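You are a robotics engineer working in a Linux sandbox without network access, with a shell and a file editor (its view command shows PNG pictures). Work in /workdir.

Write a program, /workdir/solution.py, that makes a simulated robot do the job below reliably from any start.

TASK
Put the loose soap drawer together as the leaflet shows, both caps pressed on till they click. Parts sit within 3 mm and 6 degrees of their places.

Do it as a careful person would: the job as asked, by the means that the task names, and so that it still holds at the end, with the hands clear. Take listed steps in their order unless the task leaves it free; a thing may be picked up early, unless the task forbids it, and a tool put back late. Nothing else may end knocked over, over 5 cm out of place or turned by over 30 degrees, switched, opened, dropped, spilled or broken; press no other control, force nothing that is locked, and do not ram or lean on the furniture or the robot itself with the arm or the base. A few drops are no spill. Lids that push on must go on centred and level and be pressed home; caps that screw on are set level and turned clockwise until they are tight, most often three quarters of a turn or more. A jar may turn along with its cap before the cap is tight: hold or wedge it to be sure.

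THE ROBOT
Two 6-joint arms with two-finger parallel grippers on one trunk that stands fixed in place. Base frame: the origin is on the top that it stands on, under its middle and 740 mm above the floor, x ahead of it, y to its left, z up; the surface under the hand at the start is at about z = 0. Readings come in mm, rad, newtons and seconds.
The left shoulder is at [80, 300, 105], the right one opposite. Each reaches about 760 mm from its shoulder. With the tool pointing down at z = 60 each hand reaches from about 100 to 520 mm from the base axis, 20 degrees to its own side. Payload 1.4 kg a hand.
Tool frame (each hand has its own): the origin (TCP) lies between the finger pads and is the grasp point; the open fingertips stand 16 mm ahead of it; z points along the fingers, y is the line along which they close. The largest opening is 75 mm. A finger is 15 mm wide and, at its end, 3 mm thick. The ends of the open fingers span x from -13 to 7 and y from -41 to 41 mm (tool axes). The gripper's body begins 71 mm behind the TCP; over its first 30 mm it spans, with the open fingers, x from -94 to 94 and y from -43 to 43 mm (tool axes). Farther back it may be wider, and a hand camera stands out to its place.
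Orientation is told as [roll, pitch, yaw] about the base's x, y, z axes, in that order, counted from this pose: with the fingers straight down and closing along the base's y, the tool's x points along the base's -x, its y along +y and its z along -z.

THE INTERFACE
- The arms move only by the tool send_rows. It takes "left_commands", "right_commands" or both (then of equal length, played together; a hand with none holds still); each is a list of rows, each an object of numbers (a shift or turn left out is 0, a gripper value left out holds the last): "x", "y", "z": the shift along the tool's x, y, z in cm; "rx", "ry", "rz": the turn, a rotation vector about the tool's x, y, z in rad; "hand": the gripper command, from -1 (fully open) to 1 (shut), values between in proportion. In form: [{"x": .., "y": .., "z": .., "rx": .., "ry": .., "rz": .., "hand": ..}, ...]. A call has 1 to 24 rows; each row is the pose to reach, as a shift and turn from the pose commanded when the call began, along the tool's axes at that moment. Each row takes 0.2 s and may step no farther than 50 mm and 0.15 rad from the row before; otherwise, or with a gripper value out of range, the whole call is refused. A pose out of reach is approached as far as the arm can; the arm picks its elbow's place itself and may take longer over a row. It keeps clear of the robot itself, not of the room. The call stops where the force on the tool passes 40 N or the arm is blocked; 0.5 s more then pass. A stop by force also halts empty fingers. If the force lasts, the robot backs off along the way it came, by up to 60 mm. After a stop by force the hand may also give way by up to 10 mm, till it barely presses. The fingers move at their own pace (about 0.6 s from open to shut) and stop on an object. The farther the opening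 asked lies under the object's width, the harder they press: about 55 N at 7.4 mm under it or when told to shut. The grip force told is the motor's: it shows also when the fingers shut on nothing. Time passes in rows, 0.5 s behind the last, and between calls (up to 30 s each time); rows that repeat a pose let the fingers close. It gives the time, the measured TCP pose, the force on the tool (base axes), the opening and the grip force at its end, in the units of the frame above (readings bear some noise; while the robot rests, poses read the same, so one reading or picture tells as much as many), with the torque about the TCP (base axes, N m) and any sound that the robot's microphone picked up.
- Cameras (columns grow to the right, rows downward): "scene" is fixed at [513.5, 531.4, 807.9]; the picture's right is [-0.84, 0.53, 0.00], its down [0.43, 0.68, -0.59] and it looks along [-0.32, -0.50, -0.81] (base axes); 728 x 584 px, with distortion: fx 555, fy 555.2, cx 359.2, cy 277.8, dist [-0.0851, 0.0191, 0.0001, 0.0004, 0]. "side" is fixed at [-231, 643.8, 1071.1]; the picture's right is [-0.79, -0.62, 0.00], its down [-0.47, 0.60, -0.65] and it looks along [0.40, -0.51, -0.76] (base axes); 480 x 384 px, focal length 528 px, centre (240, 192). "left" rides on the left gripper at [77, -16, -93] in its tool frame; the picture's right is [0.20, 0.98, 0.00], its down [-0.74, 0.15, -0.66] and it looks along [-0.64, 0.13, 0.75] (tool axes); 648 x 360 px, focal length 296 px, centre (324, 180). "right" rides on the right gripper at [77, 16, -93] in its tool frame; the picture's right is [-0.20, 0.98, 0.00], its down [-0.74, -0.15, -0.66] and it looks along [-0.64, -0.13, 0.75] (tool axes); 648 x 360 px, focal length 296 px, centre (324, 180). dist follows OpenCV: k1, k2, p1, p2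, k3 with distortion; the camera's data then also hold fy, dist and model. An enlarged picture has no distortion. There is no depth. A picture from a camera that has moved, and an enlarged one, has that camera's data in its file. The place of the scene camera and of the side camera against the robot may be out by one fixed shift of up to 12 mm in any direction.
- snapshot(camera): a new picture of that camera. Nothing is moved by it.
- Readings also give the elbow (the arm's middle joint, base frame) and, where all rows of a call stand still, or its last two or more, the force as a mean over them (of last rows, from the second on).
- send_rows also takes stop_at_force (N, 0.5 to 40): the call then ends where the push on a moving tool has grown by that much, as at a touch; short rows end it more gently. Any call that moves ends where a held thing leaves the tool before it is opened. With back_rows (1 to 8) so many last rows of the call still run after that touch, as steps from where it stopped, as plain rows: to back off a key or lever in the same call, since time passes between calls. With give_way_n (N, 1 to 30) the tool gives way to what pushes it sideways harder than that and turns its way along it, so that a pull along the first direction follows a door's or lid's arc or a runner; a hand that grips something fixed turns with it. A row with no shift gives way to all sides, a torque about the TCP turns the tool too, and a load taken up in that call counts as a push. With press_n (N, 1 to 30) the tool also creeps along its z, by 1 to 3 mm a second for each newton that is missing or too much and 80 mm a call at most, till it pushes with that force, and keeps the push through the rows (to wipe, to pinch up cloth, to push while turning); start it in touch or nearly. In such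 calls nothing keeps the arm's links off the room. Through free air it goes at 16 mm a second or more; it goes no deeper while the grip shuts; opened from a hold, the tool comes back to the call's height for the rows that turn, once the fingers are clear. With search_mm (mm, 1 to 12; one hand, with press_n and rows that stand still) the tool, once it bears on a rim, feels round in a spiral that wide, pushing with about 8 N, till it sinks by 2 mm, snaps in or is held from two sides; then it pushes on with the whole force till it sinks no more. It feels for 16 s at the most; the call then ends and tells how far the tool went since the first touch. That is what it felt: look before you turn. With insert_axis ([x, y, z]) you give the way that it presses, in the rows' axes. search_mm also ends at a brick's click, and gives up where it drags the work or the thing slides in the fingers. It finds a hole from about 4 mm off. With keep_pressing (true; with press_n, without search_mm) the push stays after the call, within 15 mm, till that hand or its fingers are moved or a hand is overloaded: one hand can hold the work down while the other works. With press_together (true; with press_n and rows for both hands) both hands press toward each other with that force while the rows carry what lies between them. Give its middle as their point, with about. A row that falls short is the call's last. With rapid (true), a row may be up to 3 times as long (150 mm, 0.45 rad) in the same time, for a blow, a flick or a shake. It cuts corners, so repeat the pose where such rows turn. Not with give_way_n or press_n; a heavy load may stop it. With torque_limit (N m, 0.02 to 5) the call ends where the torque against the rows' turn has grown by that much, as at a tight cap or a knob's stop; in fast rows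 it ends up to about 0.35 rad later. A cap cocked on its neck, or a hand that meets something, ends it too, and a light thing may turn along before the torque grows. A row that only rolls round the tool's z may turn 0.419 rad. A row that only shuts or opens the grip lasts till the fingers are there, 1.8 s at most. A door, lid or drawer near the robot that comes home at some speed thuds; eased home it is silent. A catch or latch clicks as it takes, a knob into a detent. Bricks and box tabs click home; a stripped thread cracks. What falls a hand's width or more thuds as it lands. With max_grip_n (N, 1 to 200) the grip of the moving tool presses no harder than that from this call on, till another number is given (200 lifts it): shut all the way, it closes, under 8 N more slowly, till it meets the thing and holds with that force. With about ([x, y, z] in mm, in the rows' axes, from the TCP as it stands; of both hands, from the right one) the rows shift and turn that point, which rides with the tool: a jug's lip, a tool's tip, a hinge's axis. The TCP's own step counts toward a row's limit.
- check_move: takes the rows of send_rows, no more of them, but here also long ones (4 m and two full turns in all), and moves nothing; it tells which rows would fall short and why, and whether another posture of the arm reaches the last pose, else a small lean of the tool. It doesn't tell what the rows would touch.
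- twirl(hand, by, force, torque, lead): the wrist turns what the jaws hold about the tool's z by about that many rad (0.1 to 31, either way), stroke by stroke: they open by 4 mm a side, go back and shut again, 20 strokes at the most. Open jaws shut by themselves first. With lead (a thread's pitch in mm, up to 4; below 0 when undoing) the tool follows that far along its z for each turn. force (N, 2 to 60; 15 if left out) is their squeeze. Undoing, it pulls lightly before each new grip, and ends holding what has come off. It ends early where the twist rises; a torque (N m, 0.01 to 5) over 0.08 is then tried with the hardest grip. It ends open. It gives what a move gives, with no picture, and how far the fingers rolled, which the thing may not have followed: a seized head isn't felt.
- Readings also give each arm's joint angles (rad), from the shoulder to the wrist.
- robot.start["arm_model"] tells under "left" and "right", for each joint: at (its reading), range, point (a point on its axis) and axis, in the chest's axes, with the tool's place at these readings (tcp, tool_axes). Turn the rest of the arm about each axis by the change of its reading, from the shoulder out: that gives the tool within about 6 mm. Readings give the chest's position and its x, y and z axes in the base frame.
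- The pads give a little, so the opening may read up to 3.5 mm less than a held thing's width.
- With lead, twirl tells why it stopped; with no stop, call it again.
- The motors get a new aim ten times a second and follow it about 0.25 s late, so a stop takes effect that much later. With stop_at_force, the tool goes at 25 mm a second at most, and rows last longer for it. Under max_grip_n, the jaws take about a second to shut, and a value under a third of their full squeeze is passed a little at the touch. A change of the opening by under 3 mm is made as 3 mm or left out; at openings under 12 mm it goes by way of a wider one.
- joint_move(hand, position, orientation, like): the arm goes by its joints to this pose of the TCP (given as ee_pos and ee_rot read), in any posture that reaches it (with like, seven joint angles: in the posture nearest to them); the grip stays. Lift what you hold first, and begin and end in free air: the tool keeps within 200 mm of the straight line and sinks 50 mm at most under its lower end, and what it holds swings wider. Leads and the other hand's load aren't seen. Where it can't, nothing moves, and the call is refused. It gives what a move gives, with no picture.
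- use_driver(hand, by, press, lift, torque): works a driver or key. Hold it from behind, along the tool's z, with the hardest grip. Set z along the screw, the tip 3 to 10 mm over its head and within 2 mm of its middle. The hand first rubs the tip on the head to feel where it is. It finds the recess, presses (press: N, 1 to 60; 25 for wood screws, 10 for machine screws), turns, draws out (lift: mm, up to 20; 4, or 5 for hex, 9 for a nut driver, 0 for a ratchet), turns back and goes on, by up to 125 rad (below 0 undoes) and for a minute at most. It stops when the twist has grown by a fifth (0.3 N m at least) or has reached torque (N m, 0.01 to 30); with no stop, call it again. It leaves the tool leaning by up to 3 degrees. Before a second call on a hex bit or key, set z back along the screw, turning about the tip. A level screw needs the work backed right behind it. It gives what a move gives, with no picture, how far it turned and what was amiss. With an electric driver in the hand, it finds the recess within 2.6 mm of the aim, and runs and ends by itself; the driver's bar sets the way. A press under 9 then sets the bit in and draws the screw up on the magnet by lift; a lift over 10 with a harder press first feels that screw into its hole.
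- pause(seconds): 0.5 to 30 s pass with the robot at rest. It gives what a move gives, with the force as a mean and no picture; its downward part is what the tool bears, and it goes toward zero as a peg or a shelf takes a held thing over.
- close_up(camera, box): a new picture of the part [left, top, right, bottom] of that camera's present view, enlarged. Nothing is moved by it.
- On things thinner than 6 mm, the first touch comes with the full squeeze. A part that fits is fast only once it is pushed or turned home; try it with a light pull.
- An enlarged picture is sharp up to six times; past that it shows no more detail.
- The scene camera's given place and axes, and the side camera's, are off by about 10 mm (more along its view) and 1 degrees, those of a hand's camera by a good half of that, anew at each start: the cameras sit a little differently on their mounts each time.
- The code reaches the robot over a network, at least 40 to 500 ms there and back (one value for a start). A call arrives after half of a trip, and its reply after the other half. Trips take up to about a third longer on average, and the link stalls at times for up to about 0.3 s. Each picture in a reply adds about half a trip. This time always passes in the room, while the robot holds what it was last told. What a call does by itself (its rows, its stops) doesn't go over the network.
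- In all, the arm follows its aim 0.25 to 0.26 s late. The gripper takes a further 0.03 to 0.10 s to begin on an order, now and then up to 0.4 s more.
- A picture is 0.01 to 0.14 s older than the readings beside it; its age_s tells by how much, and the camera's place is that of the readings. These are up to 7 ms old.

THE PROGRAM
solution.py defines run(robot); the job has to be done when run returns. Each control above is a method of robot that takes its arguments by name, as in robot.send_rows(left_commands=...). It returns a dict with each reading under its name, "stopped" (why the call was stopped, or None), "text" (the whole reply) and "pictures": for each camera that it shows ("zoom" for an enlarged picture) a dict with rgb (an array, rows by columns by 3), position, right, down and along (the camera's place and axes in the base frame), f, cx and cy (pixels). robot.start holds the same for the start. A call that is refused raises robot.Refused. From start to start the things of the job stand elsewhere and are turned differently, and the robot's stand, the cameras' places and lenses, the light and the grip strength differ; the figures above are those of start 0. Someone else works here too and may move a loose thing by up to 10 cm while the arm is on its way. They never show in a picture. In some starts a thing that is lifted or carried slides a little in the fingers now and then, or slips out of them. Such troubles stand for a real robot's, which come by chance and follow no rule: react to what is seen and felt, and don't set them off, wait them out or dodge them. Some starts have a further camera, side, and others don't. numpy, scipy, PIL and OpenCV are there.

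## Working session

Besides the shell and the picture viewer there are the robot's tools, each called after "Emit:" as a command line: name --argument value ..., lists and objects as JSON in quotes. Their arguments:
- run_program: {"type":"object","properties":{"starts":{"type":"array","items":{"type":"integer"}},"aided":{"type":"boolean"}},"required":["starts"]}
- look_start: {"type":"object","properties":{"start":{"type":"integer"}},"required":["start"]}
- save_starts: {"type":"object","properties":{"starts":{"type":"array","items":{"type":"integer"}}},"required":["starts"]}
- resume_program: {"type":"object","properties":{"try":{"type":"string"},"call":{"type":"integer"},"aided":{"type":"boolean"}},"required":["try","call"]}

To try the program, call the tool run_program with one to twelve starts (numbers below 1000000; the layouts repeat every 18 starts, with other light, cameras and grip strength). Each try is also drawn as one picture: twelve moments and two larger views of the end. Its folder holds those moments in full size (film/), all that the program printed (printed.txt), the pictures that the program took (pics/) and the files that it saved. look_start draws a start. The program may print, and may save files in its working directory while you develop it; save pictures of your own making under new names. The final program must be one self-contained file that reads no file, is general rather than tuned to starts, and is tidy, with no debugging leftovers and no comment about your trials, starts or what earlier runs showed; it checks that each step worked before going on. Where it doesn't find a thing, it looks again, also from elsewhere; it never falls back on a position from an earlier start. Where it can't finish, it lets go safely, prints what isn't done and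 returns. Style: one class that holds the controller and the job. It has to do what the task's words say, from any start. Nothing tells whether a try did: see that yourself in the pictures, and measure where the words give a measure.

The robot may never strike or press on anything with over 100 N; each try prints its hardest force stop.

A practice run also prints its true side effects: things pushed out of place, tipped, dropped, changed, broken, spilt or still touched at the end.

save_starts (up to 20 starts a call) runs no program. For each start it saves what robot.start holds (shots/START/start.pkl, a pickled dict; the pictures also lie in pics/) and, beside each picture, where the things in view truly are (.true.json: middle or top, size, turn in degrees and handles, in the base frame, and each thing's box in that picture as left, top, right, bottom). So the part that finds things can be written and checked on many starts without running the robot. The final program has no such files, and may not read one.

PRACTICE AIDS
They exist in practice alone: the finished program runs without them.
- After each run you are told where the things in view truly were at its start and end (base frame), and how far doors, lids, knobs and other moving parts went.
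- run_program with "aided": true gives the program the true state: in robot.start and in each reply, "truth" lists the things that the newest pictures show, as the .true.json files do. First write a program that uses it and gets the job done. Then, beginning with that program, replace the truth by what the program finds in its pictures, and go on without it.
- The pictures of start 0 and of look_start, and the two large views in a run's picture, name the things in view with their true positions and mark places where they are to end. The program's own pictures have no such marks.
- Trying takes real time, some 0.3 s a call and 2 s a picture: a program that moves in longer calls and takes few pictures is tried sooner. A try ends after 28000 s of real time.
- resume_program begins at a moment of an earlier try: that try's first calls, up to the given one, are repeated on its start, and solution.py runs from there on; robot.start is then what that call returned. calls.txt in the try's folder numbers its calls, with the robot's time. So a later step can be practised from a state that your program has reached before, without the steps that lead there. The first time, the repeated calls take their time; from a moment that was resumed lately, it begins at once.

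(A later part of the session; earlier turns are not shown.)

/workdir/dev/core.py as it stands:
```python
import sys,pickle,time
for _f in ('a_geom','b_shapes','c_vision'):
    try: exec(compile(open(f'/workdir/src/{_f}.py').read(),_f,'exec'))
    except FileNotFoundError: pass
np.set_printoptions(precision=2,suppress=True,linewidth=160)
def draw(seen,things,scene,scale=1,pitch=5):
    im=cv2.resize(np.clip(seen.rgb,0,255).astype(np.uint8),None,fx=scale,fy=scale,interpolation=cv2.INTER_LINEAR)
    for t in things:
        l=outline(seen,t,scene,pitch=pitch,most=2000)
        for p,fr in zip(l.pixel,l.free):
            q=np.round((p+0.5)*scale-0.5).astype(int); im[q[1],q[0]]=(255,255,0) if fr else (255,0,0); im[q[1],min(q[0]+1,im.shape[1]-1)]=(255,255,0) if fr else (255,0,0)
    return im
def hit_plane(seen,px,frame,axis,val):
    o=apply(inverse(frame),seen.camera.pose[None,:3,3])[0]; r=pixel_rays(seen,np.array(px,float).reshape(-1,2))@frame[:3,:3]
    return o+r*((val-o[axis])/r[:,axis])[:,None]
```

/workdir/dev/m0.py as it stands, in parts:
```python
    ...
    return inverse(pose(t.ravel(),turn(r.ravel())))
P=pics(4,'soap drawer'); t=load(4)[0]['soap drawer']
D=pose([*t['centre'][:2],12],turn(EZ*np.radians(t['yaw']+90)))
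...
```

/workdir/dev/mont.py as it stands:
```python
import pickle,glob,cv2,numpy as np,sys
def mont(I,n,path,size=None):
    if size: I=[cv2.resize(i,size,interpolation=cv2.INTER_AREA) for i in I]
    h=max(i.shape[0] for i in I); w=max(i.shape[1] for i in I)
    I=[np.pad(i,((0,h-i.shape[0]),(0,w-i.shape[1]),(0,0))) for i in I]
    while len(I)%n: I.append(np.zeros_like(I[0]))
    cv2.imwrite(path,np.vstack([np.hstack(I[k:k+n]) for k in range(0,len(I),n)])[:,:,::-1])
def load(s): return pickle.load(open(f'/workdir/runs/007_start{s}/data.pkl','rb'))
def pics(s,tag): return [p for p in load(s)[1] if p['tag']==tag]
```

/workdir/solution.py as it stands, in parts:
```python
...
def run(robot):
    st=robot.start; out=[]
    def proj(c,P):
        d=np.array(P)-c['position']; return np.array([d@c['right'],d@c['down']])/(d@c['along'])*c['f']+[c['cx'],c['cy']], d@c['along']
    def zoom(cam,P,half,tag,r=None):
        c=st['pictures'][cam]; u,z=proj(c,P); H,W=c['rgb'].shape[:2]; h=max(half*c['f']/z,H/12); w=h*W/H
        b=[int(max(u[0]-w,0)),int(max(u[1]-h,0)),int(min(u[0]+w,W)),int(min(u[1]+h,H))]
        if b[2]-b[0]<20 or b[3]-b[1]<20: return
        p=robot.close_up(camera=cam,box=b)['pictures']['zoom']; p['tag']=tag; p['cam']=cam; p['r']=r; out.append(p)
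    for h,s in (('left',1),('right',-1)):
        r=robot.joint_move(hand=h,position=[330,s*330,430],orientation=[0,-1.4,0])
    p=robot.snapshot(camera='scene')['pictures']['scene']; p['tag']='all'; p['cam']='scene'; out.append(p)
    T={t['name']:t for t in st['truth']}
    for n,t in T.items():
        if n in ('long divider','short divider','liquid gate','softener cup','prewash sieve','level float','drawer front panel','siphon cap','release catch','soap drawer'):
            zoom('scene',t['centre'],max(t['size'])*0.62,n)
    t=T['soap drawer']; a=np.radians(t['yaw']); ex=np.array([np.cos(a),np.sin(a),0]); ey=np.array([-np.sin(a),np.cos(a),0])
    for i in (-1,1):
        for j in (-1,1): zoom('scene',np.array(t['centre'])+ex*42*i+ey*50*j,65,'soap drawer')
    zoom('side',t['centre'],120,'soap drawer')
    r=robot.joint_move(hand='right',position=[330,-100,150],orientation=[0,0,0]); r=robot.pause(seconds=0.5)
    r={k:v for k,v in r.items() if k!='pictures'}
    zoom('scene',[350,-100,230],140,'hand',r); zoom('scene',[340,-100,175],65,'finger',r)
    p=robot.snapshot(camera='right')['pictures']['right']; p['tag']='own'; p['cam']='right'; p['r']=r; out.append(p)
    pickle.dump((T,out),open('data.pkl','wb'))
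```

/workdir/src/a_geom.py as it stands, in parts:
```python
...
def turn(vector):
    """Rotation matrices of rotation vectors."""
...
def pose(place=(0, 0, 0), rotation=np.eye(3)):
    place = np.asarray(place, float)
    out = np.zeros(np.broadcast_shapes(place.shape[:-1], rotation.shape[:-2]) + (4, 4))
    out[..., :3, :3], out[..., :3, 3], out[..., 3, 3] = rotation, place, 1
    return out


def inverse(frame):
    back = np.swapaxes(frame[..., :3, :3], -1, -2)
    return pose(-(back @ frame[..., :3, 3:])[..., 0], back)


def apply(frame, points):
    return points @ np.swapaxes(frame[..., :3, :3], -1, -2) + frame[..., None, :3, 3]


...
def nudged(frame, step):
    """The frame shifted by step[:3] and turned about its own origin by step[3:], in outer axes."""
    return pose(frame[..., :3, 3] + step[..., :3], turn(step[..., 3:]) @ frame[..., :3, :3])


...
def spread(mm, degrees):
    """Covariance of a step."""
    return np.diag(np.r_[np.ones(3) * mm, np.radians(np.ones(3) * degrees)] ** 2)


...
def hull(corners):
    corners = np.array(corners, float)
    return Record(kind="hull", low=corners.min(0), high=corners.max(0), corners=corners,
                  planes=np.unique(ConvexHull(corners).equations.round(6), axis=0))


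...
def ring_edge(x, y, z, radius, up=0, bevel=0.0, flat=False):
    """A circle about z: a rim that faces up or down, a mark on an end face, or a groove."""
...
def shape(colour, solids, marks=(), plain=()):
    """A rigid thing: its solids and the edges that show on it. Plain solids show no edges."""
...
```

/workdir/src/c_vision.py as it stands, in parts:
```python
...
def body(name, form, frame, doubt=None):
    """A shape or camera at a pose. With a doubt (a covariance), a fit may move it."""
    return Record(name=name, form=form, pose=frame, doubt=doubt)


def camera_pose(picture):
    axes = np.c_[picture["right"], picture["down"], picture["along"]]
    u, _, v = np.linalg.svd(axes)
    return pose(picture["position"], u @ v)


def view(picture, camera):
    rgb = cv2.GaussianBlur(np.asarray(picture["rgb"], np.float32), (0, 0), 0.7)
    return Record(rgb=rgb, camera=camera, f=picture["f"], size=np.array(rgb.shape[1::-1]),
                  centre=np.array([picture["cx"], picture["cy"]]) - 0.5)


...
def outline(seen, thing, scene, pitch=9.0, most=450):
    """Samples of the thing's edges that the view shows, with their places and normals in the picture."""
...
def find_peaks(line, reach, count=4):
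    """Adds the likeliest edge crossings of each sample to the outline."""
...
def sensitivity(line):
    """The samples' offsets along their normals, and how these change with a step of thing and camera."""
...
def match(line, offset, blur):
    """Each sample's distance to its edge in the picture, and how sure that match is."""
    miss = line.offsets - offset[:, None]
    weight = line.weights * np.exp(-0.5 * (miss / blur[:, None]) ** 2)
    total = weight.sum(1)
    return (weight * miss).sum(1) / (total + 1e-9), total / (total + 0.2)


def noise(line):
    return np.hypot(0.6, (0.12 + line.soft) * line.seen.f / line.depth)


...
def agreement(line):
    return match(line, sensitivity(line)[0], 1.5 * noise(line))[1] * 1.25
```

View /workdir/v/a.png

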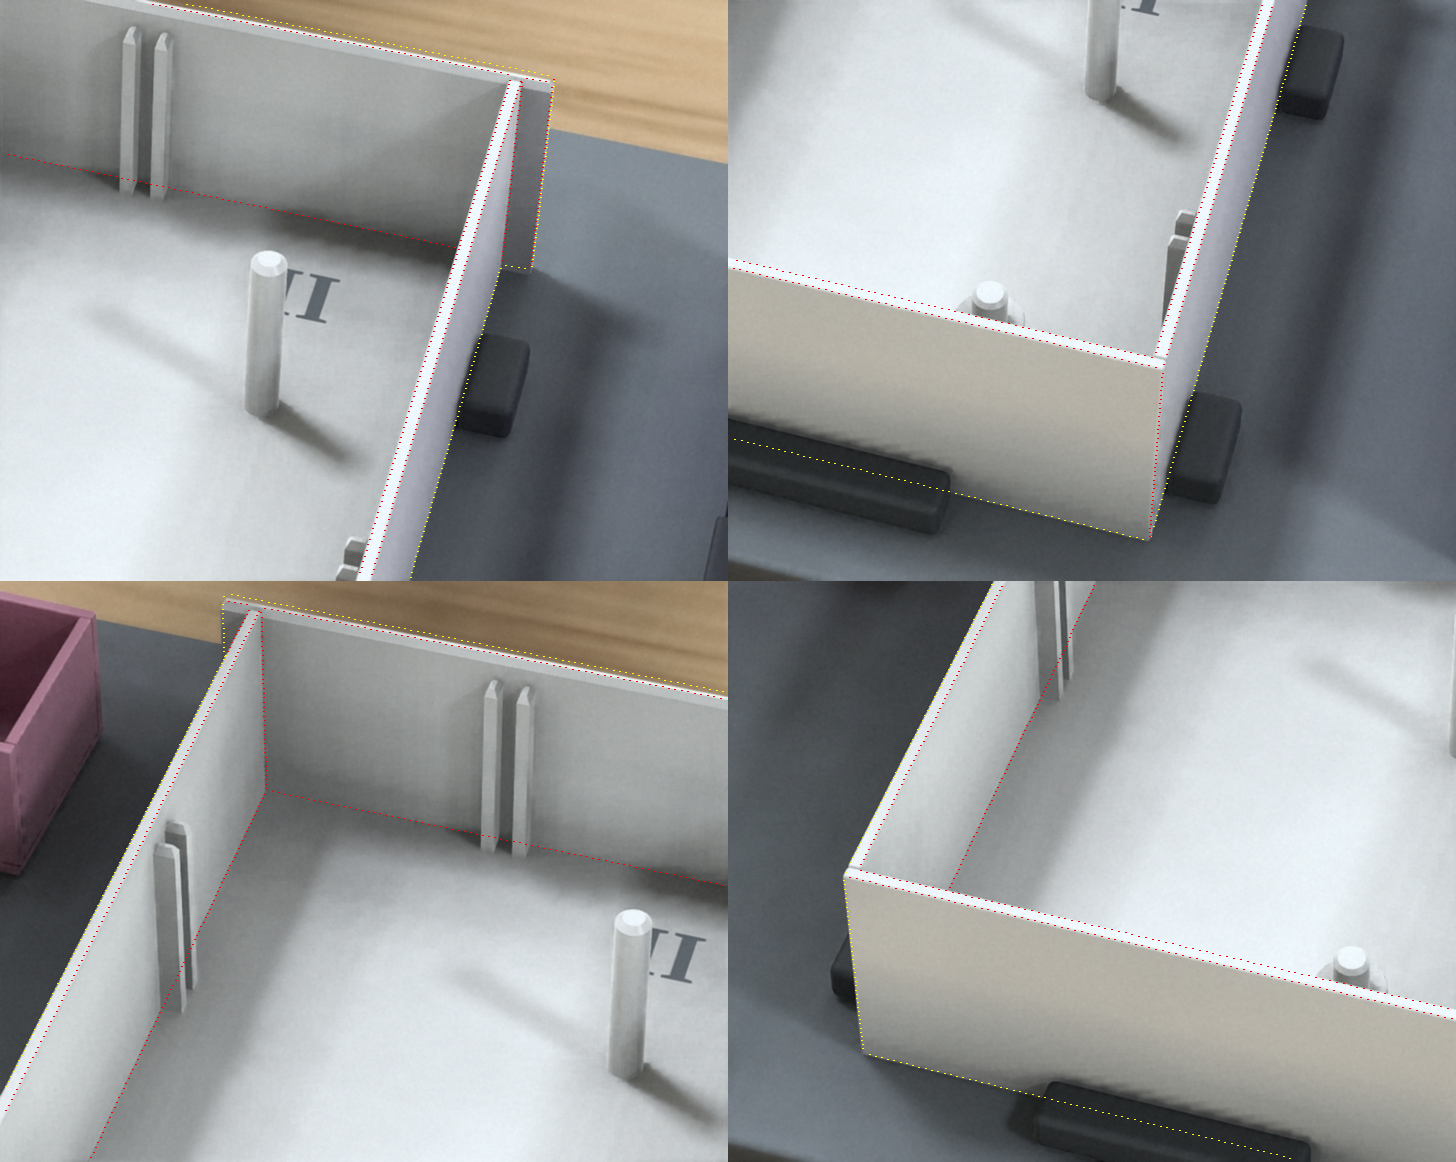

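```bash
cd /workdir/dev; cat > par.py <<'E'
from core import *
from mont import *
P0=dict(L=95,W=75,t=2.5,H=60,fl=2.5,F=82,ft=2.5,fH=60,fch=3,fci=1.2,fco=0.3, sy=-12,slot=2.3,rt=3,rd=4.8,rH=48,sx=-22,gx=50,
 px=-30,py=32,pr=4,pH=44,cx=76,cy=32,cr=8,cH=40,kr=4,kH=50,
 bx0=-145,bx1=125,by=330,cl0=75.6,cl1=87.5,clh=10,clx0=-60,clx1=-38,clx2=59,clx3=81,cb0=95.6,cb1=107,cby=30,
 rlx=-10,rly=145,rll=20,rlg=2.6,rlw=8.6,rlh=12,rsx=50,rsy=250,rgx=-30,rgy=250,rpx=100,rpy=-220,rpl=50,rpg=6.6,rpw=12.6,
 lL=91.5,lt=2,lH=55,lrd=7,lrH=48,lgx=50,lsx=-22,lslot=2.3,lrt=3,sW=28.5,gW=40.5,st=2,sH=55,gH=55,gt=2,
 uL=53,uW=26.5,ut=3,uH=40,uf=3,ux=-22,utt=3,utw=16,utH=54,upx=28,upr=5,upH=36,ucr=8,ucH=12,
 vL=28.5,vW=26,vt=4,vr=6,vH=52,
 fr=12,fh=22,fi=5.5,ar=9.5,ah=42,ai=5.5,ag=26,er=9,eh=20,ei=4.5,eg=12,
 nW=88,nt=12,nH=70,nb=2.5,nc=3.6,nd=8,ni=83,no=88,nl=77,nh=56,nrz=60,nrh=3,nrd=3,nrw=70)
def build(p):
    g=Record(**p); S={}
    def ribs(axis,at,a,b,H,slot=g.slot,rt=g.rt,z0=g.fl):
        return [box(a,b,at+s*slot,at+s*(slot+rt),z0,H,.1) if axis=='x' else box(at+s*slot,at+s*(slot+rt),a,b,z0,H,.1) for s in (1,-1)]
    i,w=g.L-g.t,g.W-g.t; f=-g.L+g.ft
    front=hull([(x,y,z) for y in (-g.F,g.F) for x,z in ((-g.L,0),(f,0),(f,g.fH-g.fch),(f-g.fci,g.fH),(-g.L+g.fco,g.fH),(-g.L,g.fH-g.fch))])
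    S['drawer']=shape('white',[front,box(i,g.L,-g.W,g.W,0,g.H),box(f,i,w,g.W,0,g.H),box(f,i,-g.W,-w,0,g.H),box(f,i,-w,w,0,g.fl),
        *ribs('x',g.sy,f,f+g.rd,g.rH),*ribs('x',g.sy,i-g.rd,i,g.rH),*ribs('y',g.sx,-w,-w+g.rd,g.rH),*ribs('y',g.gx,w-g.rd,w,g.rH),
        rod(g.px,g.py,g.pr,g.fl,g.pH,1.5),rod(g.cx,g.cy,g.cr,g.fl,g.cH,.6),rod(g.cx,g.cy,g.kr,g.cH,g.kH,1.5)])
    S['board']=shape('grey',[box(g.bx0,g.bx1,-g.by,g.by,-12,0,1.5)])
    def rack(x,y,axis,l,a,b): return [box(x-l,x+l,y+s*a,y+s*b,0,g.rlh,1) if axis=='x' else box(x+s*a,x+s*b,y-l,y+l,0,g.rlh,1) for s in (1,-1)]
    S['clips']=shape('black',[box(a,b,s*g.cl0,s*g.cl1,0,g.clh,2) for s in (1,-1) for a,b in ((g.clx0,g.clx1),(g.clx2,g.clx3))]+[box(g.cb0,g.cb1,-g.cby,g.cby,0,g.clh,2)]
        +rack(g.rlx,g.rly,'x',g.rll,g.rlg,g.rlw)+rack(g.rsx,g.rsy,'y',g.rll,g.rlg,g.rlw)+rack(g.rgx,g.rgy,'y',g.rll,g.rlg,g.rlw)+rack(g.rpx,g.rpy,'y',g.rpl,g.rpg,g.rpw))
    S['long divider']=shape('purple',[box(-g.lL,g.lL,-g.lt,g.lt,0,g.lH),*ribs('y',g.lgx,g.lt,g.lrd,g.lrH,g.lslot,g.lrt,0),*ribs('y',g.lsx,-g.lrd,-g.lt,g.lrH,g.lslot,g.lrt,0)])
    S['short divider']=shape('purple',[box(-g.st,g.st,-g.sW,g.sW,0,g.sH)])
    S['liquid gate']=shape('blue',[box(-g.gt,g.gt,-g.gW,g.gW,0,g.gH)])
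    a,b=g.uL-g.ut,g.uW-g.ut
    S['softener cup']=shape('pink',[box(-g.uL,g.uL,b,g.uW,0,g.uH),box(-g.uL,g.uL,-g.uW,-b,0,g.uH),box(a,g.uL,-b,b,0,g.uH),box(-g.uL,-a,-b,b,0,g.uH),box(-a,a,-b,b,0,g.uf),
        box(g.ux-g.utt,g.ux+g.utt,-g.utw,g.utw,g.uf,g.utH,1),rod(g.upx,0,g.ucr,g.uf,g.ucH,.6),rod(g.upx,0,g.upr,g.ucH,g.upH,1.5)])
    S['prewash sieve']=shape('teal',[box(-g.vL,g.vL,-g.vW,g.vW,0,g.vt,.5),rod(0,0,g.vr,g.vt,g.vH)])
    S['level float']=shape('red',[rod(0,0,g.fr,0,g.fh)],[ring_edge(0,0,z,g.fi,u,flat=True) for z,u in((0,-1),(g.fh,1))])
    S['siphon cap']=shape('blue',[rod(0,0,g.ar,0,g.ah)],[ring_edge(0,0,0,g.ai,-1,flat=True),ring_edge(0,0,g.ag,g.ar)])
    S['release catch']=shape('green',[rod(0,0,g.er,0,g.eh)],[ring_edge(0,0,0,g.ei,-1,flat=True),ring_edge(0,0,g.eg,g.er)])
    S['drawer front panel']=shape('white',[box(-g.nt,0,-g.nW,g.nW,0,g.nH,g.nb),box(0,g.nrd,-g.nrw,g.nrw,g.nrz,g.nrz+g.nrh)]+[b for s in (1,-1) for b in (box(0,g.nc,s*g.ni,s*g.no,0,g.nh),box(g.nc,g.nd,s*g.nl,s*g.no,0,g.nh))])
    return S
E
cat > m1.py <<'E'
from par import *
import os
P=pickle.load(open('P.pkl','rb')) if os.path.exists('P.pkl') else dict(P0)
for a in sys.argv[2:]:
    k,v=a.split('='); P[k]=float(v)
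S=build(P)
def setup(s):
    T,ps=load(s); ps=[p for p in ps if p['cam']=='scene' and p['tag'] not in('all','hand','finger')]
    t=T['soap drawer']; D=pose([*t['centre'][:2],12],turn(EZ*np.radians(t['yaw']+90)))
    cam=body('c',None,camera_pose(ps[0]),spread(10,1)); V=[view(p,cam) for p in ps]
    for v,p in zip(V,ps): v.tag=p['tag']
    B={n:body(n,S[n],D) for n in ('drawer','board','clips')}
    for n,t in T.items():
        if n in S and t['tilt']==0:
            R=turn(EZ*np.radians(t['yaw']+90)); B[n]=body(n,S[n],pose(np.array(t['centre'])-R@S[n].middle,R))
    sc=list(B.values())
    fit([v for v in V if v.tag=='soap drawer'][:1],[B['drawer'],B['board']],sc,4); cam.doubt=spread(3,.15)
    fit(V,[B['drawer'],B['board']],sc,3); cam.doubt=None
    for n,b in B.items():
        if n in T:
            b.doubt=spread(3,2); fit([v for v in V if v.tag==n],[b],sc,3); b.doubt=None
    return cam,V,B
if __name__=='__main__':
    data={s:setup(s) for s in (1,4,7,9,10,12,13,14,17)}
    for it in range(int(sys.argv[1])):
        S=build(P); keys=list(P); dE={}
        for k in keys:
            for e in (1e-4,-1e-4):
                S2=build({**P,k:P[k]+e})
                if all(S2[n].edges.shape==S[n].edges.shape for n in S): break
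            dE[k]={n:(S2[n].edges-S[n].edges)/e for n in S if S2[n].edges.shape==S[n].edges.shape and np.abs(S2[n].edges-S[n].edges).max()>1e-6}
        mov=[];L=[]
        for s,(cam,V,B) in data.items():
            cam.doubt=spread(10,1); mov.append(cam)
            for n,b in B.items():
                b.form=S[n]
                if n not in('drawer','board','clips'): b.doubt=spread(3,2); mov.append(b)
            for v in V:
                for b in B.values():
                    l=outline(v,b,list(B.values()))
                    if len(l.index)>2: L.append(l)
        mm=[2,1.2,.7,.4,.2,.1,.1,.1][it] if int(sys.argv[1])>4 else [.5,.2,.1,.1][it]
        for l in L:
            l.floor=noise(l); l.blur=mm*l.seen.f/l.depth; find_peaks(l,int(2.2*l.blur.mean()+4))
            E=l.thing.form.edges[l.index]; w=np.where(np.abs(E[:,12:])>0,(l.point-E[:,:3])/np.where(E[:,12:]==0,1,E[:,12:]),0)
            l.ks=[i for i,k in enumerate(keys) if l.thing.name in dE[k]]
            l.dP=np.stack([dE[keys[i]][l.thing.name][l.index,:3]+w*dE[keys[i]][l.thing.name][l.index,12:] for i in l.ks],2)
        K=len(keys); sl={id(m):np.arange(K+6*i,K+6*i+6) for i,m in enumerate(mov)}; N=K+6*len(mov); tot=np.zeros(K)
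        for sw in range(5):
            A=np.eye(N)*.01; g=np.zeros(N); A[range(K),range(K)]=2/mm**2*.1
            for k in ('L','by','nW','lL','uL','vL'): A[keys.index(k),keys.index(k)]=1e3 if k=='L' else 10
            for m in mov:
                if m.form is not None:
                    c=m.pose[2,2]; A[sl[id(m)][3:5],sl[id(m)][3:5]]+=1e4; g[sl[id(m)][3:5]]+=1e4*np.cross(m.pose[:3,2],EZ)[:2]
            for l in L:
                off,rates=sensitivity(l); blur=np.hypot(1.5*l.floor,l.blur*.7**sw); miss,sure=match(l,off,blur); wt=.25*sure/(l.floor**2+.1*blur**2)
                rt=-rates[-1][1][:,:3]@l.thing.pose[:3,:3]
                J=np.hstack([np.einsum('ni,nik->nk',rt,l.dP)]+[r for m,r in rates]); ix=np.concatenate([l.ks]+[sl[id(m)] for m,r in rates])
                A[np.ix_(ix,ix)]+=J.T@(wt[:,None]*J); g[ix]+=J.T@(wt*miss)
            C=np.linalg.inv(A); d=C@g; tot+=d[:K]
            for m in mov: m.pose=nudged(m.pose,d[sl[id(m)]])
            for l in L: l.point=l.point+l.dP@d[l.ks]
        for k,d in zip(keys,tot): P[k]+=d
        print(it,np.mean(np.concatenate([agreement(l) for l in L])))
    print(' '.join(f'{k}={v:.2f}' for k,v in P.items()))
    print({n:round(float(np.mean(np.concatenate([agreement(l) for l in L if l.thing.name==n]))),2) for n in S})
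    pickle.dump(P,open('P.pkl','wb')); S=build(P)
    for s,(cam,V,B) in data.items():
        for n,b in B.items(): b.form=S[n]
        print(s,{n[:5]:apply(inverse(B['drawer'].pose),b.pose[None,:3,3])[0].round(1).tolist() for n,b in B.items() if n in('long divider','short divider','liquid gate','drawer front panel')})
        for v in V: v.rgb=v.rgb.astype(np.uint8)
    pickle.dump(data,open('fitted.pkl','wb'))
E
cat > m2.py <<'E'
from par import *
data=pickle.load(open('fitted.pkl','rb')); I=[]
for a in sys.argv[1:]:
    s,t,k=a.split(','); cam,V,B=data[int(s)]; v=[v for v in V if t in v.tag][int(k)]; I.append(draw(v,B.values(),list(B.values())))
mont(I,2,'../v/a.png')
E
time python3 m1.py 7; python3 m2.py 13,soap,0 4,panel,0 1,cup,0 9,long,0
```

```text
0 0.7355564402090656
1 0.7568085041956333
2 0.7666828816658713
3 0.7714379072661944
4 0.7689643912911795
5 0.7625418677192499
6 0.7625973564092512
L=95.15 W=75.56 t=2.79 H=60.34 fl=3.81 F=82.93 ft=1.40 fH=60.63 fch=-0.44 fci=0.82 fco=1.08 sy=-12.15 slot=2.28 rt=3.10 rd=5.29 rH=52.61 sx=-22.78 gx=49.96 px=-30.82 py=32.28 pr=3.95 pH=50.03 cx=75.13 cy=32.25 cr=8.06 cH=38.28 kr=3.99 kH=47.42 bx0=-146.59 bx1=125.44 by=332.63 cl0=75.94 cl1=88.41 clh=9.89 clx0=-63.14 clx1=-38.78 clx2=57.92 clx3=82.25 cb0=95.75 cb1=108.00 cby=30.23 rlx=-7.55 rly=146.28 rll=20.12 rlg=2.27 rlw=8.62 rlh=12.01 rsx=49.99 rsy=252.19 rgx=-30.66 rgy=252.20 rpx=99.33 rpy=-221.70 rpl=48.40 rpg=4.40 rpw=12.84 lL=91.89 lt=2.11 lH=53.41 lrd=7.05 lrH=46.48 lgx=50.21 lsx=-22.00 lslot=2.19 lrt=3.22 sW=28.67 gW=40.75 st=2.13 sH=53.82 gH=53.81 gt=2.13 uL=53.55 uW=26.43 ut=2.95 uH=38.85 uf=2.92 ux=-19.12 utt=3.07 utw=14.14 utH=53.04 upx=25.25 upr=5.04 upH=34.88 ucr=8.09 ucH=10.92 vL=28.75 vW=26.41 vt=5.13 vr=5.94 vH=52.33 fr=12.17 fh=22.78 fi=5.46 ar=9.49 ah=42.26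 ai=5.50 ag=26.26 er=8.63 eh=20.20 ei=4.50 eg=10.28 nW=87.78 nt=12.32 nH=64.04 nb=-3.15 nc=4.46 nd=7.71 ni=83.82 no=89.41 nl=78.14 nh=52.25 nrz=57.78 nrh=0.37 nrd=2.43 nrw=70.98
{'drawer': 0.75, 'board': 0.87, 'clips': 0.63, 'long divider': 0.9, 'short divider': 0.89, 'liquid gate': 0.83, 'softener cup': 0.64, 'prewash sieve': 0.82, 'level float': 0.9, 'siphon cap': 0.98, 'release catch': 0.47, 'drawer front panel': 0.85}
1 {'long ': [-8.6, 145.0, 6.1], 'short': [51.4, 250.6, 5.3], 'liqui': [-29.1, 250.8, 5.0]}
4 {'long ': [-11.4, 146.1, 1.8], 'short': [49.6, 252.6, 1.1], 'liqui': [-30.7, 252.5, 1.7], 'drawe': [91.9, -226.0, -1.4]}
7 {'short': [50.0, 252.1, 2.1], 'liqui': [-32.0, 248.7, -6.5], 'drawe': [91.3, -223.0, 15.2]}
9 {'long ': [-8.1, 148.8, 5.7], 'short': [51.3, 253.4, 4.5], 'liqui': [-28.9, 253.5, 4.3], 'drawe': [96.6, -222.5, 3.9]}
10 {'long ': [-17.2, 147.6, -3.3], 'short': [54.8, 250.6, 5.9], 'liqui': [-28.0, 251.4, 0.8], 'drawe': [90.8, -223.6, -1.6]}
12 {'short': [50.5, 252.9, 4.5], 'liqui': [-29.8, 252.9, 4.8], 'drawe': [120.4, -226.7, 13.3]}
13 {'long ': [18.9, 198.5, 4.4], 'short': [48.1, 251.0, 6.5], 'liqui': [-31.9, 251.3, 5.7], 'drawe': [100.6, -223.7, -3.2]}
14 {'short': [45.8, 258.8, -8.0], 'liqui': [-43.7, 256.3, -22.9], 'drawe': [126.8, -273.3, 7.1]}
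17 {'long ': [-12.6, 143.5, 4.2], 'short': [53.3, 255.9, -0.5], 'liqui': [-39.0, 241.0, 9.1], 'drawe': [107.5, -306.1, 0.9]}
real	1m13.576s
user	1m15.886s
sys	0m0.985s
```

View /workdir/v/a.png

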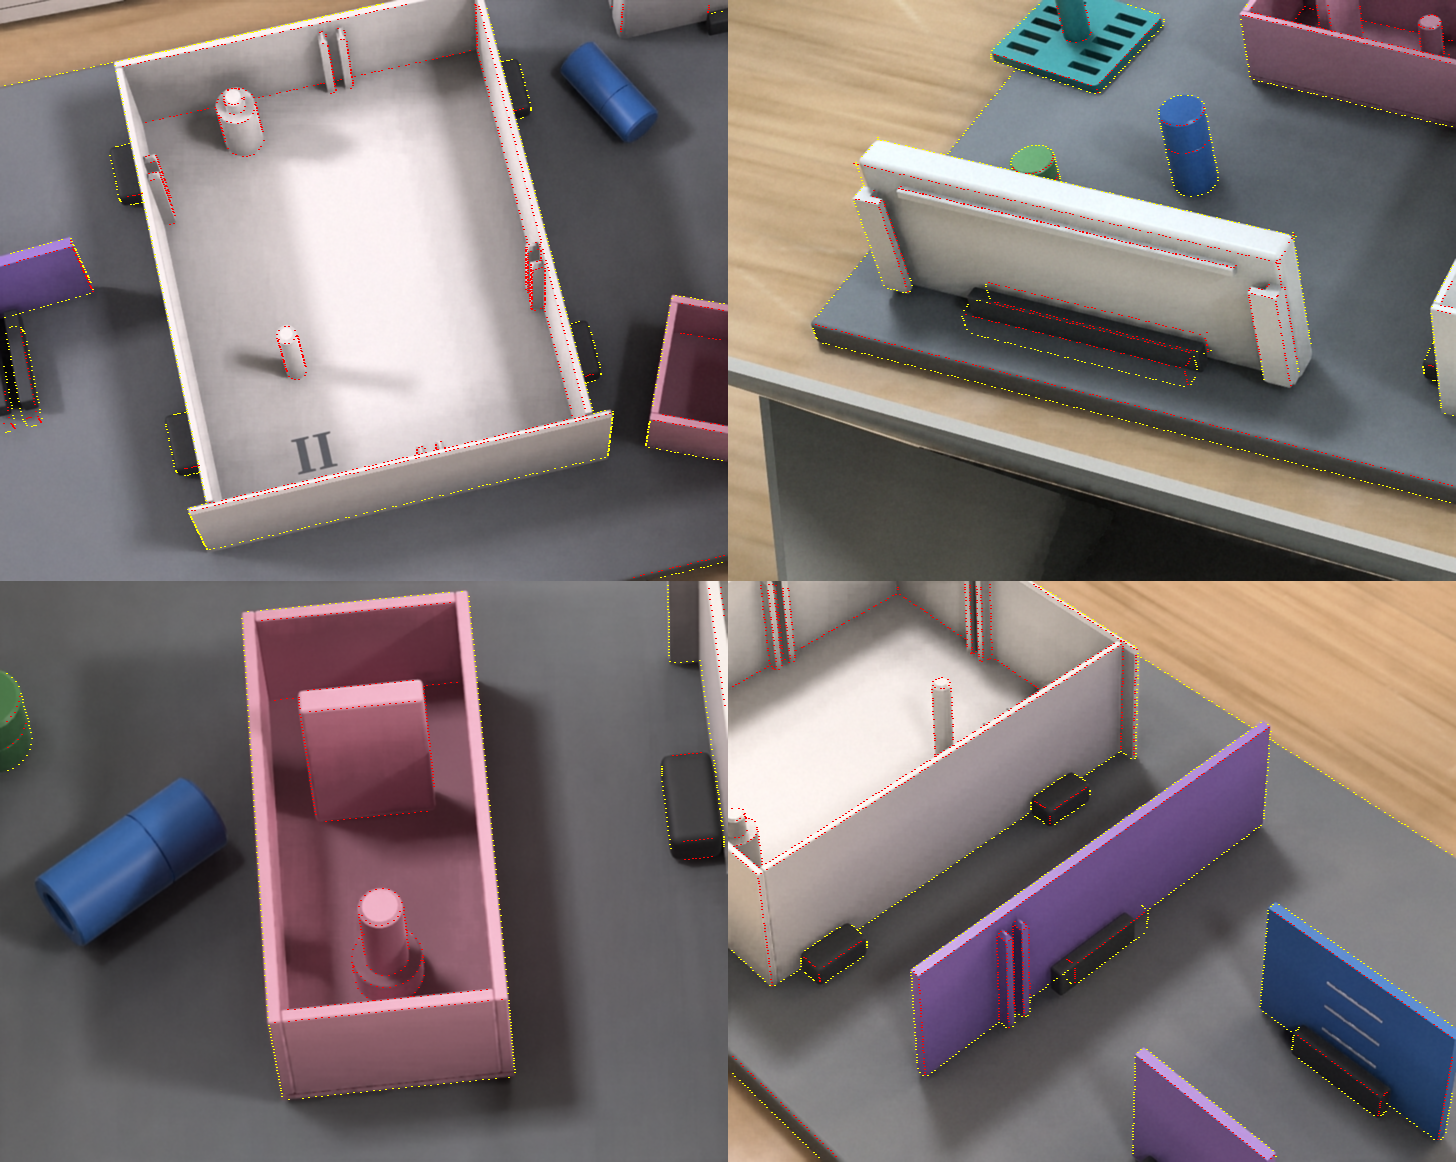

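```bash
cd /workdir/dev; python3 - <<'E'
s=open('m1.py').read()
s=s.replace("for k in ('L','by','nW','lL','uL','vL'): A[keys.index(k),keys.index(k)]=1e3 if k=='L' else 10","for k in ('L','by','nW','nb','nH','H','fH','bx0','bx1'): A[keys.index(k),keys.index(k)]=1e8")
s=s.replace("""c=m.pose[2,2]; A[sl[id(m)][3:5],sl[id(m)][3:5]]+=1e4; g[sl[id(m)][3:5]]+=1e4*np.cross(m.pose[:3,2],EZ)[:2]""","""A[sl[id(m)][3:5],sl[id(m)][3:5]]+=1e7; g[sl[id(m)][3:5]]+=1e7*np.cross(m.pose[:3,2],EZ)[:2]
                    A[sl[id(m)][2],sl[id(m)][2]]+=1e4; g[sl[id(m)][2]]+=1e4*(m.z0-m.pose[2,3])""")
s=s.replace("B[n]=body(n,S[n],pose(np.array(t['centre'])-R@S[n].middle,R))","B[n]=body(n,S[n],pose(np.array(t['centre'])-R@S[n].middle,R)); B[n].pose[2,3]=B[n].z0=t['foot_top_z'][0]")
s=s.replace("b.doubt=spread(3,2); fit(","b.doubt=spread([1.5,1.5,.01],[.01,.01,1]); fit(")
open('m1.py','w').write(s)
E
time python3 m1.py 6 L=95 by=330 bx0=-145 bx1=125 nW=88 nb=2.5 nH=70 H=60 fH=60 ft=3 t=3 fl=3 fch=2.5 fci=1 fco=1 W=75 F=82 nrz=60 nrh=3 nrd=3 rpx=96 rpg=6.5 rpw=12.5 rlx=-10 lH=55 sH=55 gH=55 nt=13 nh=55 er=9 eg=11; python3 m2.py 4,soap,1 4,panel,0 9,panel,0 13,soap,1
```

```text
0 0.7480847611998325
1 0.7573206864819646
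2 0.7602606104948695
3 0.7610981307462144
4 0.7608285298048839
5 0.7597627444934537
L=95.00 W=74.94 t=2.80 H=60.00 fl=4.11 F=82.04 ft=2.99 fH=60.00 fch=1.68 fci=2.00 fco=0.93 sy=-12.00 slot=2.24 rt=3.12 rd=5.11 rH=52.25 sx=-22.01 gx=50.06 px=-30.00 py=32.00 pr=3.95 pH=49.69 cx=75.08 cy=32.00 cr=8.00 cH=38.08 kr=3.96 kH=47.09 bx0=-145.00 bx1=125.00 by=330.00 cl0=75.29 cl1=87.69 clh=9.87 clx0=-62.10 clx1=-37.96 clx2=58.05 clx3=82.13 cb0=95.57 cb1=107.71 cby=29.98 rlx=-6.65 rly=145.14 rll=19.96 rlg=2.31 rlw=8.60 rlh=12.04 rsx=50.07 rsy=250.14 rgx=-29.92 rgy=250.17 rpx=94.89 rpy=-220.76 rpl=47.70 rpg=8.81 rpw=13.05 lL=91.80 lt=2.08 lH=53.42 lrd=7.01 lrH=46.52 lgx=50.12 lsx=-22.02 lslot=2.20 lrt=3.21 sW=28.66 gW=40.61 st=2.12 sH=53.58 gH=53.67 gt=2.11 uL=53.28 uW=26.29 ut=2.94 uH=38.59 uf=2.95 ux=-19.04 utt=3.05 utw=14.06 utH=52.70 upx=25.10 upr=5.00 upH=34.62 ucr=8.01 ucH=10.83 vL=28.70 vW=26.28 vt=5.11 vr=5.91 vH=51.84 fr=12.03 fh=22.47 fi=5.38 ar=9.40 ah=41.96 ai=5.50 ag=25.94 er=14.72 eh=20.78 ei=4.50 eg=11.75 nW=88.00 nt=13.72 nH=70.00 nb=2.50 nc=4.03 nd=7.24 ni=82.72 no=88.16 nl=76.93 nh=56.20 nrz=61.73 nrh=0.15 nrd=1.74 nrw=69.93
{'drawer': 0.76, 'board': 0.87, 'clips': 0.68, 'long divider': 0.9, 'short divider': 0.88, 'liquid gate': 0.81, 'softener cup': 0.62, 'prewash sieve': 0.81, 'level float': 0.91, 'siphon cap': 0.99, 'release catch': 0.06, 'drawer front panel': 0.8}
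1 {'long ': [-11.0, 145.7, 0.0], 'short': [49.3, 250.9, -0.0], 'liqui': [-30.9, 250.9, 0.0]}
4 {'long ': [-11.7, 145.1, -0.0], 'short': [48.6, 250.5, 0.0], 'liqui': [-31.6, 250.7, -0.0], 'drawe': [96.8, -220.3, -0.0]}
7 {'short': [50.8, 251.7, -0.0], 'liqui': [-29.4, 251.7, -0.0], 'drawe': [97.6, -219.9, 0.0]}
9 {'long ': [-11.3, 143.8, 0.0], 'short': [49.1, 249.3, 0.0], 'liqui': [-31.2, 249.4, 0.0], 'drawe': [96.9, -220.3, -0.0]}
10 {'long ': [-11.8, 145.5, -0.0], 'short': [48.5, 250.6, 0.0], 'liqui': [-27.7, 249.5, -0.0], 'drawe': [97.3, -220.1, 0.0]}
12 {'short': [49.7, 249.7, -0.0], 'liqui': [-30.6, 249.7, 0.0], 'drawe': [119.0, -234.3, -0.0]}
13 {'long ': [20.9, 197.6, -0.0], 'short': [50.9, 250.6, -0.0], 'liqui': [-29.3, 250.6, 0.0], 'drawe': [97.1, -220.2, 0.0]}
14 {'short': [49.4, 251.0, -0.0], 'liqui': [-30.7, 254.6, -0.0], 'drawe': [126.1, -272.3, -0.0]}
17 {'long ': [-7.7, 147.6, -0.0], 'short': [52.3, 252.6, -0.0], 'liqui': [-28.1, 252.4, 0.0], 'drawe': [102.8, -305.7, -0.0]}
real	1m5.367s
user	1m7.396s
sys	0m0.908s
```

View /workdir/v/a.png

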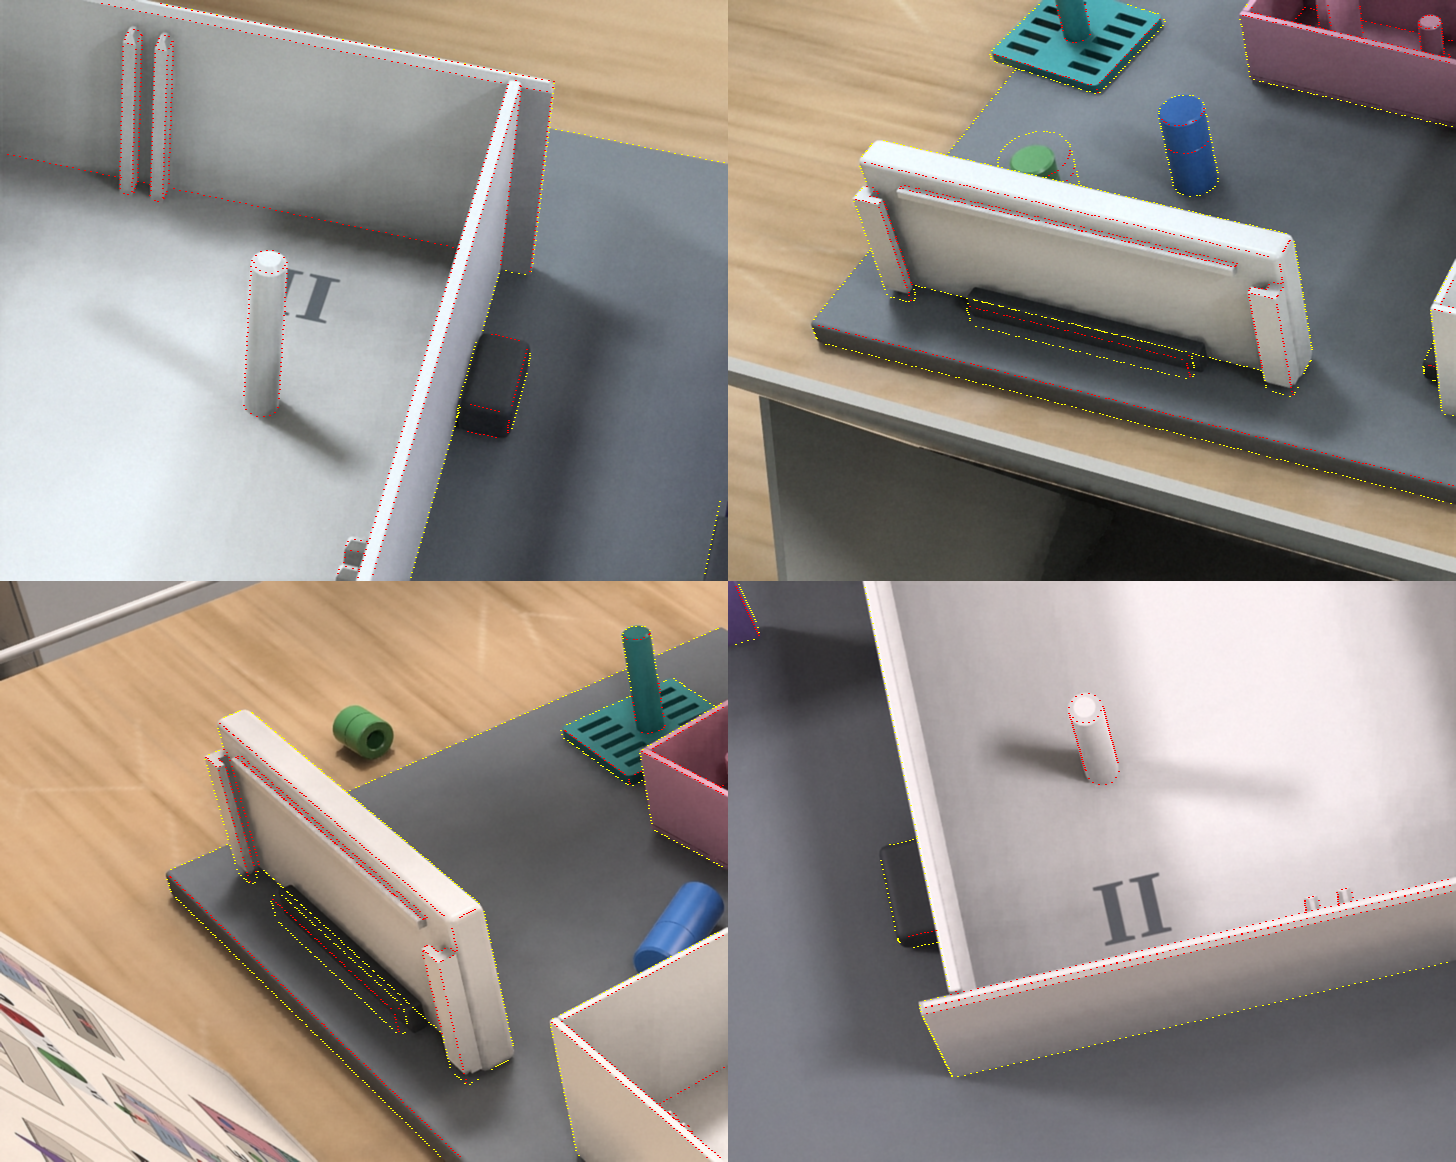

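```bash
cd /workdir/dev; python3 - <<'E'
s=open('par.py').read()
s=s.replace("box(-g.lL,g.lL,-g.lt,g.lt,0,g.lH)","box(-g.lL,g.lL,-g.lt,g.lt,g.lz,g.lH)").replace("g.lrt,0)","g.lrt,g.lrz)")
s=s.replace("-g.sW,g.sW,0,g.sH","-g.sW,g.sW,g.lz,g.sH").replace("-g.gW,g.gW,0,g.gH","-g.gW,g.gW,g.lz,g.gH")
s=s.replace(",0,g.uH)",",g.uz,g.uH)").replace("b,0,g.uf)","b,g.uz,g.uf)").replace("s*g.no,0,g.nh","s*g.no,g.nz,g.nh").replace("g.vW,0,g.vt","g.vW,g.vz,g.vt")
s=s.replace("rack(g.rpx,g.rpy,'y',g.rpl,g.rpg,g.rpw)","rack(g.rpx,g.rpy,'y',g.rpl,g.rpg,g.rpw)")
open('par.py','w').write(s)
s=open('m1.py').read()
s=s.replace("'bx0','bx1')","'bx0','bx1','lH','sH','gH','utH','vH','er','nrz','nrh')")
s=s.replace("B[n]=body(n,S[n],pose(np.array(t['centre'])-R@S[n].middle,R))","B[n]=body(n,S[n],pose(np.array(t['centre'])-R@(S[n].middle*[1,1,0]+[0,0,t['size'][2]/2]),R))")
open('m1.py','w').write(s)
E
time python3 m1.py 6 lz=1.4 lrz=1.4 uz=1.3 uH=40 uf=4 utH=54 upH=36 ucH=12 lH=55 sH=55 gH=55 lrH=48 vz=0.3 vH=52 nz=3 nt=14 nd=7 nc=3.7 nrz=60 nrh=3 nrd=3 er=9 eg=11 eh=20 rpx=90 rpy=-220 rpl=50 rpg=7.5 rpw=13.5 rlx=-10 rll=20; python3 m2.py 4,panel,0 14,soap,0
```

```text
0 0.755662944644465
1 0.7673676240943678
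2 0.7733315363133012
3 0.7726320744873793
4 0.7729951500794895
5 0.7744850921225842
L=95.00 W=74.94 t=2.80 H=60.00 fl=4.09 F=82.05 ft=2.98 fH=60.00 fch=1.73 fci=2.06 fco=0.93 sy=-12.00 slot=2.24 rt=3.12 rd=5.11 rH=52.25 sx=-22.01 gx=50.04 px=-30.01 py=32.00 pr=3.95 pH=49.65 cx=75.07 cy=31.99 cr=8.00 cH=38.06 kr=3.97 kH=47.06 bx0=-145.00 bx1=125.00 by=330.00 cl0=75.28 cl1=87.69 clh=9.88 clx0=-62.11 clx1=-37.96 clx2=58.05 clx3=82.14 cb0=95.57 cb1=107.71 cby=29.99 rlx=-6.04 rly=145.14 rll=19.96 rlg=2.31 rlw=8.60 rlh=12.05 rsx=50.07 rsy=250.14 rgx=-29.92 rgy=250.17 rpx=90.04 rpy=-220.09 rpl=50.03 rpg=7.54 rpw=13.61 lL=91.61 lt=2.06 lH=55.00 lrd=7.03 lrH=48.02 lgx=50.03 lsx=-21.95 lslot=2.20 lrt=3.19 sW=28.60 gW=40.52 st=2.12 sH=55.00 gH=55.00 gt=2.12 uL=53.19 uW=26.24 ut=2.93 uH=39.90 uf=4.32 ux=-19.01 utt=3.03 utw=14.04 utH=54.00 upx=25.04 upr=5.00 upH=35.96 ucr=8.01 ucH=12.21 vL=28.70 vW=26.28 vt=5.28 vr=5.91 vH=52.00 fr=12.03 fh=22.49 fi=5.39 ar=9.40 ah=41.95 ai=5.50 ag=25.96 er=9.00 eh=19.72 ei=4.50 eg=19.84 nW=88.00 nt=13.97 nH=70.00 nb=2.50 nc=3.84 nd=7.05 ni=82.61 no=88.20 nl=76.93 nh=56.30 nrz=60.00 nrh=3.00 nrd=1.71 nrw=68.97 lz=1.56 lrz=2.71 uz=1.36 vz=0.18 nz=5.51
{'drawer': 0.77, 'board': 0.87, 'clips': 0.72, 'long divider': 0.9, 'short divider': 0.88, 'liquid gate': 0.81, 'softener cup': 0.62, 'prewash sieve': 0.81, 'level float': 0.9, 'siphon cap': 0.99, 'release catch': 0.59, 'drawer front panel': 0.83}
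1 {'long ': [-10.1, 145.2, 0.0], 'short': [50.0, 250.2, -0.0], 'liqui': [-30.1, 250.2, 0.0]}
4 {'long ': [-10.2, 145.1, -0.0], 'short': [49.9, 250.3, -0.0], 'liqui': [-30.2, 250.5, -0.0], 'drawe': [97.3, -220.1, -0.0]}
7 {'short': [50.2, 250.4, -0.0], 'liqui': [-34.0, 239.8, -0.0], 'drawe': [97.4, -220.0, -0.0]}
9 {'long ': [-10.2, 144.9, 0.0], 'short': [49.9, 250.0, 0.0], 'liqui': [-30.1, 250.1, 0.0], 'drawe': [97.2, -220.1, -0.0]}
10 {'long ': [-10.1, 145.1, -0.0], 'short': [50.0, 250.1, 0.0], 'liqui': [-26.1, 249.0, -0.0], 'drawe': [97.4, -220.1, -0.0]}
12 {'short': [50.0, 250.1, -0.0], 'liqui': [-30.1, 250.1, 0.0], 'drawe': [119.1, -234.3, -0.0]}
13 {'long ': [20.2, 197.3, -0.0], 'short': [50.2, 250.2, -0.0], 'liqui': [-29.8, 250.2, 0.0], 'drawe': [97.2, -220.2, -0.0]}
14 {'short': [50.0, 249.2, 0.0], 'liqui': [-30.0, 256.8, -0.0], 'drawe': [126.2, -272.3, -0.0]}
17 {'long ': [-9.6, 145.5, -0.0], 'short': [50.5, 250.5, -0.0], 'liqui': [-29.7, 250.4, 0.0], 'drawe': [103.1, -305.5, -0.0]}
real	1m8.405s
user	1m10.063s
sys	0m0.908s
```

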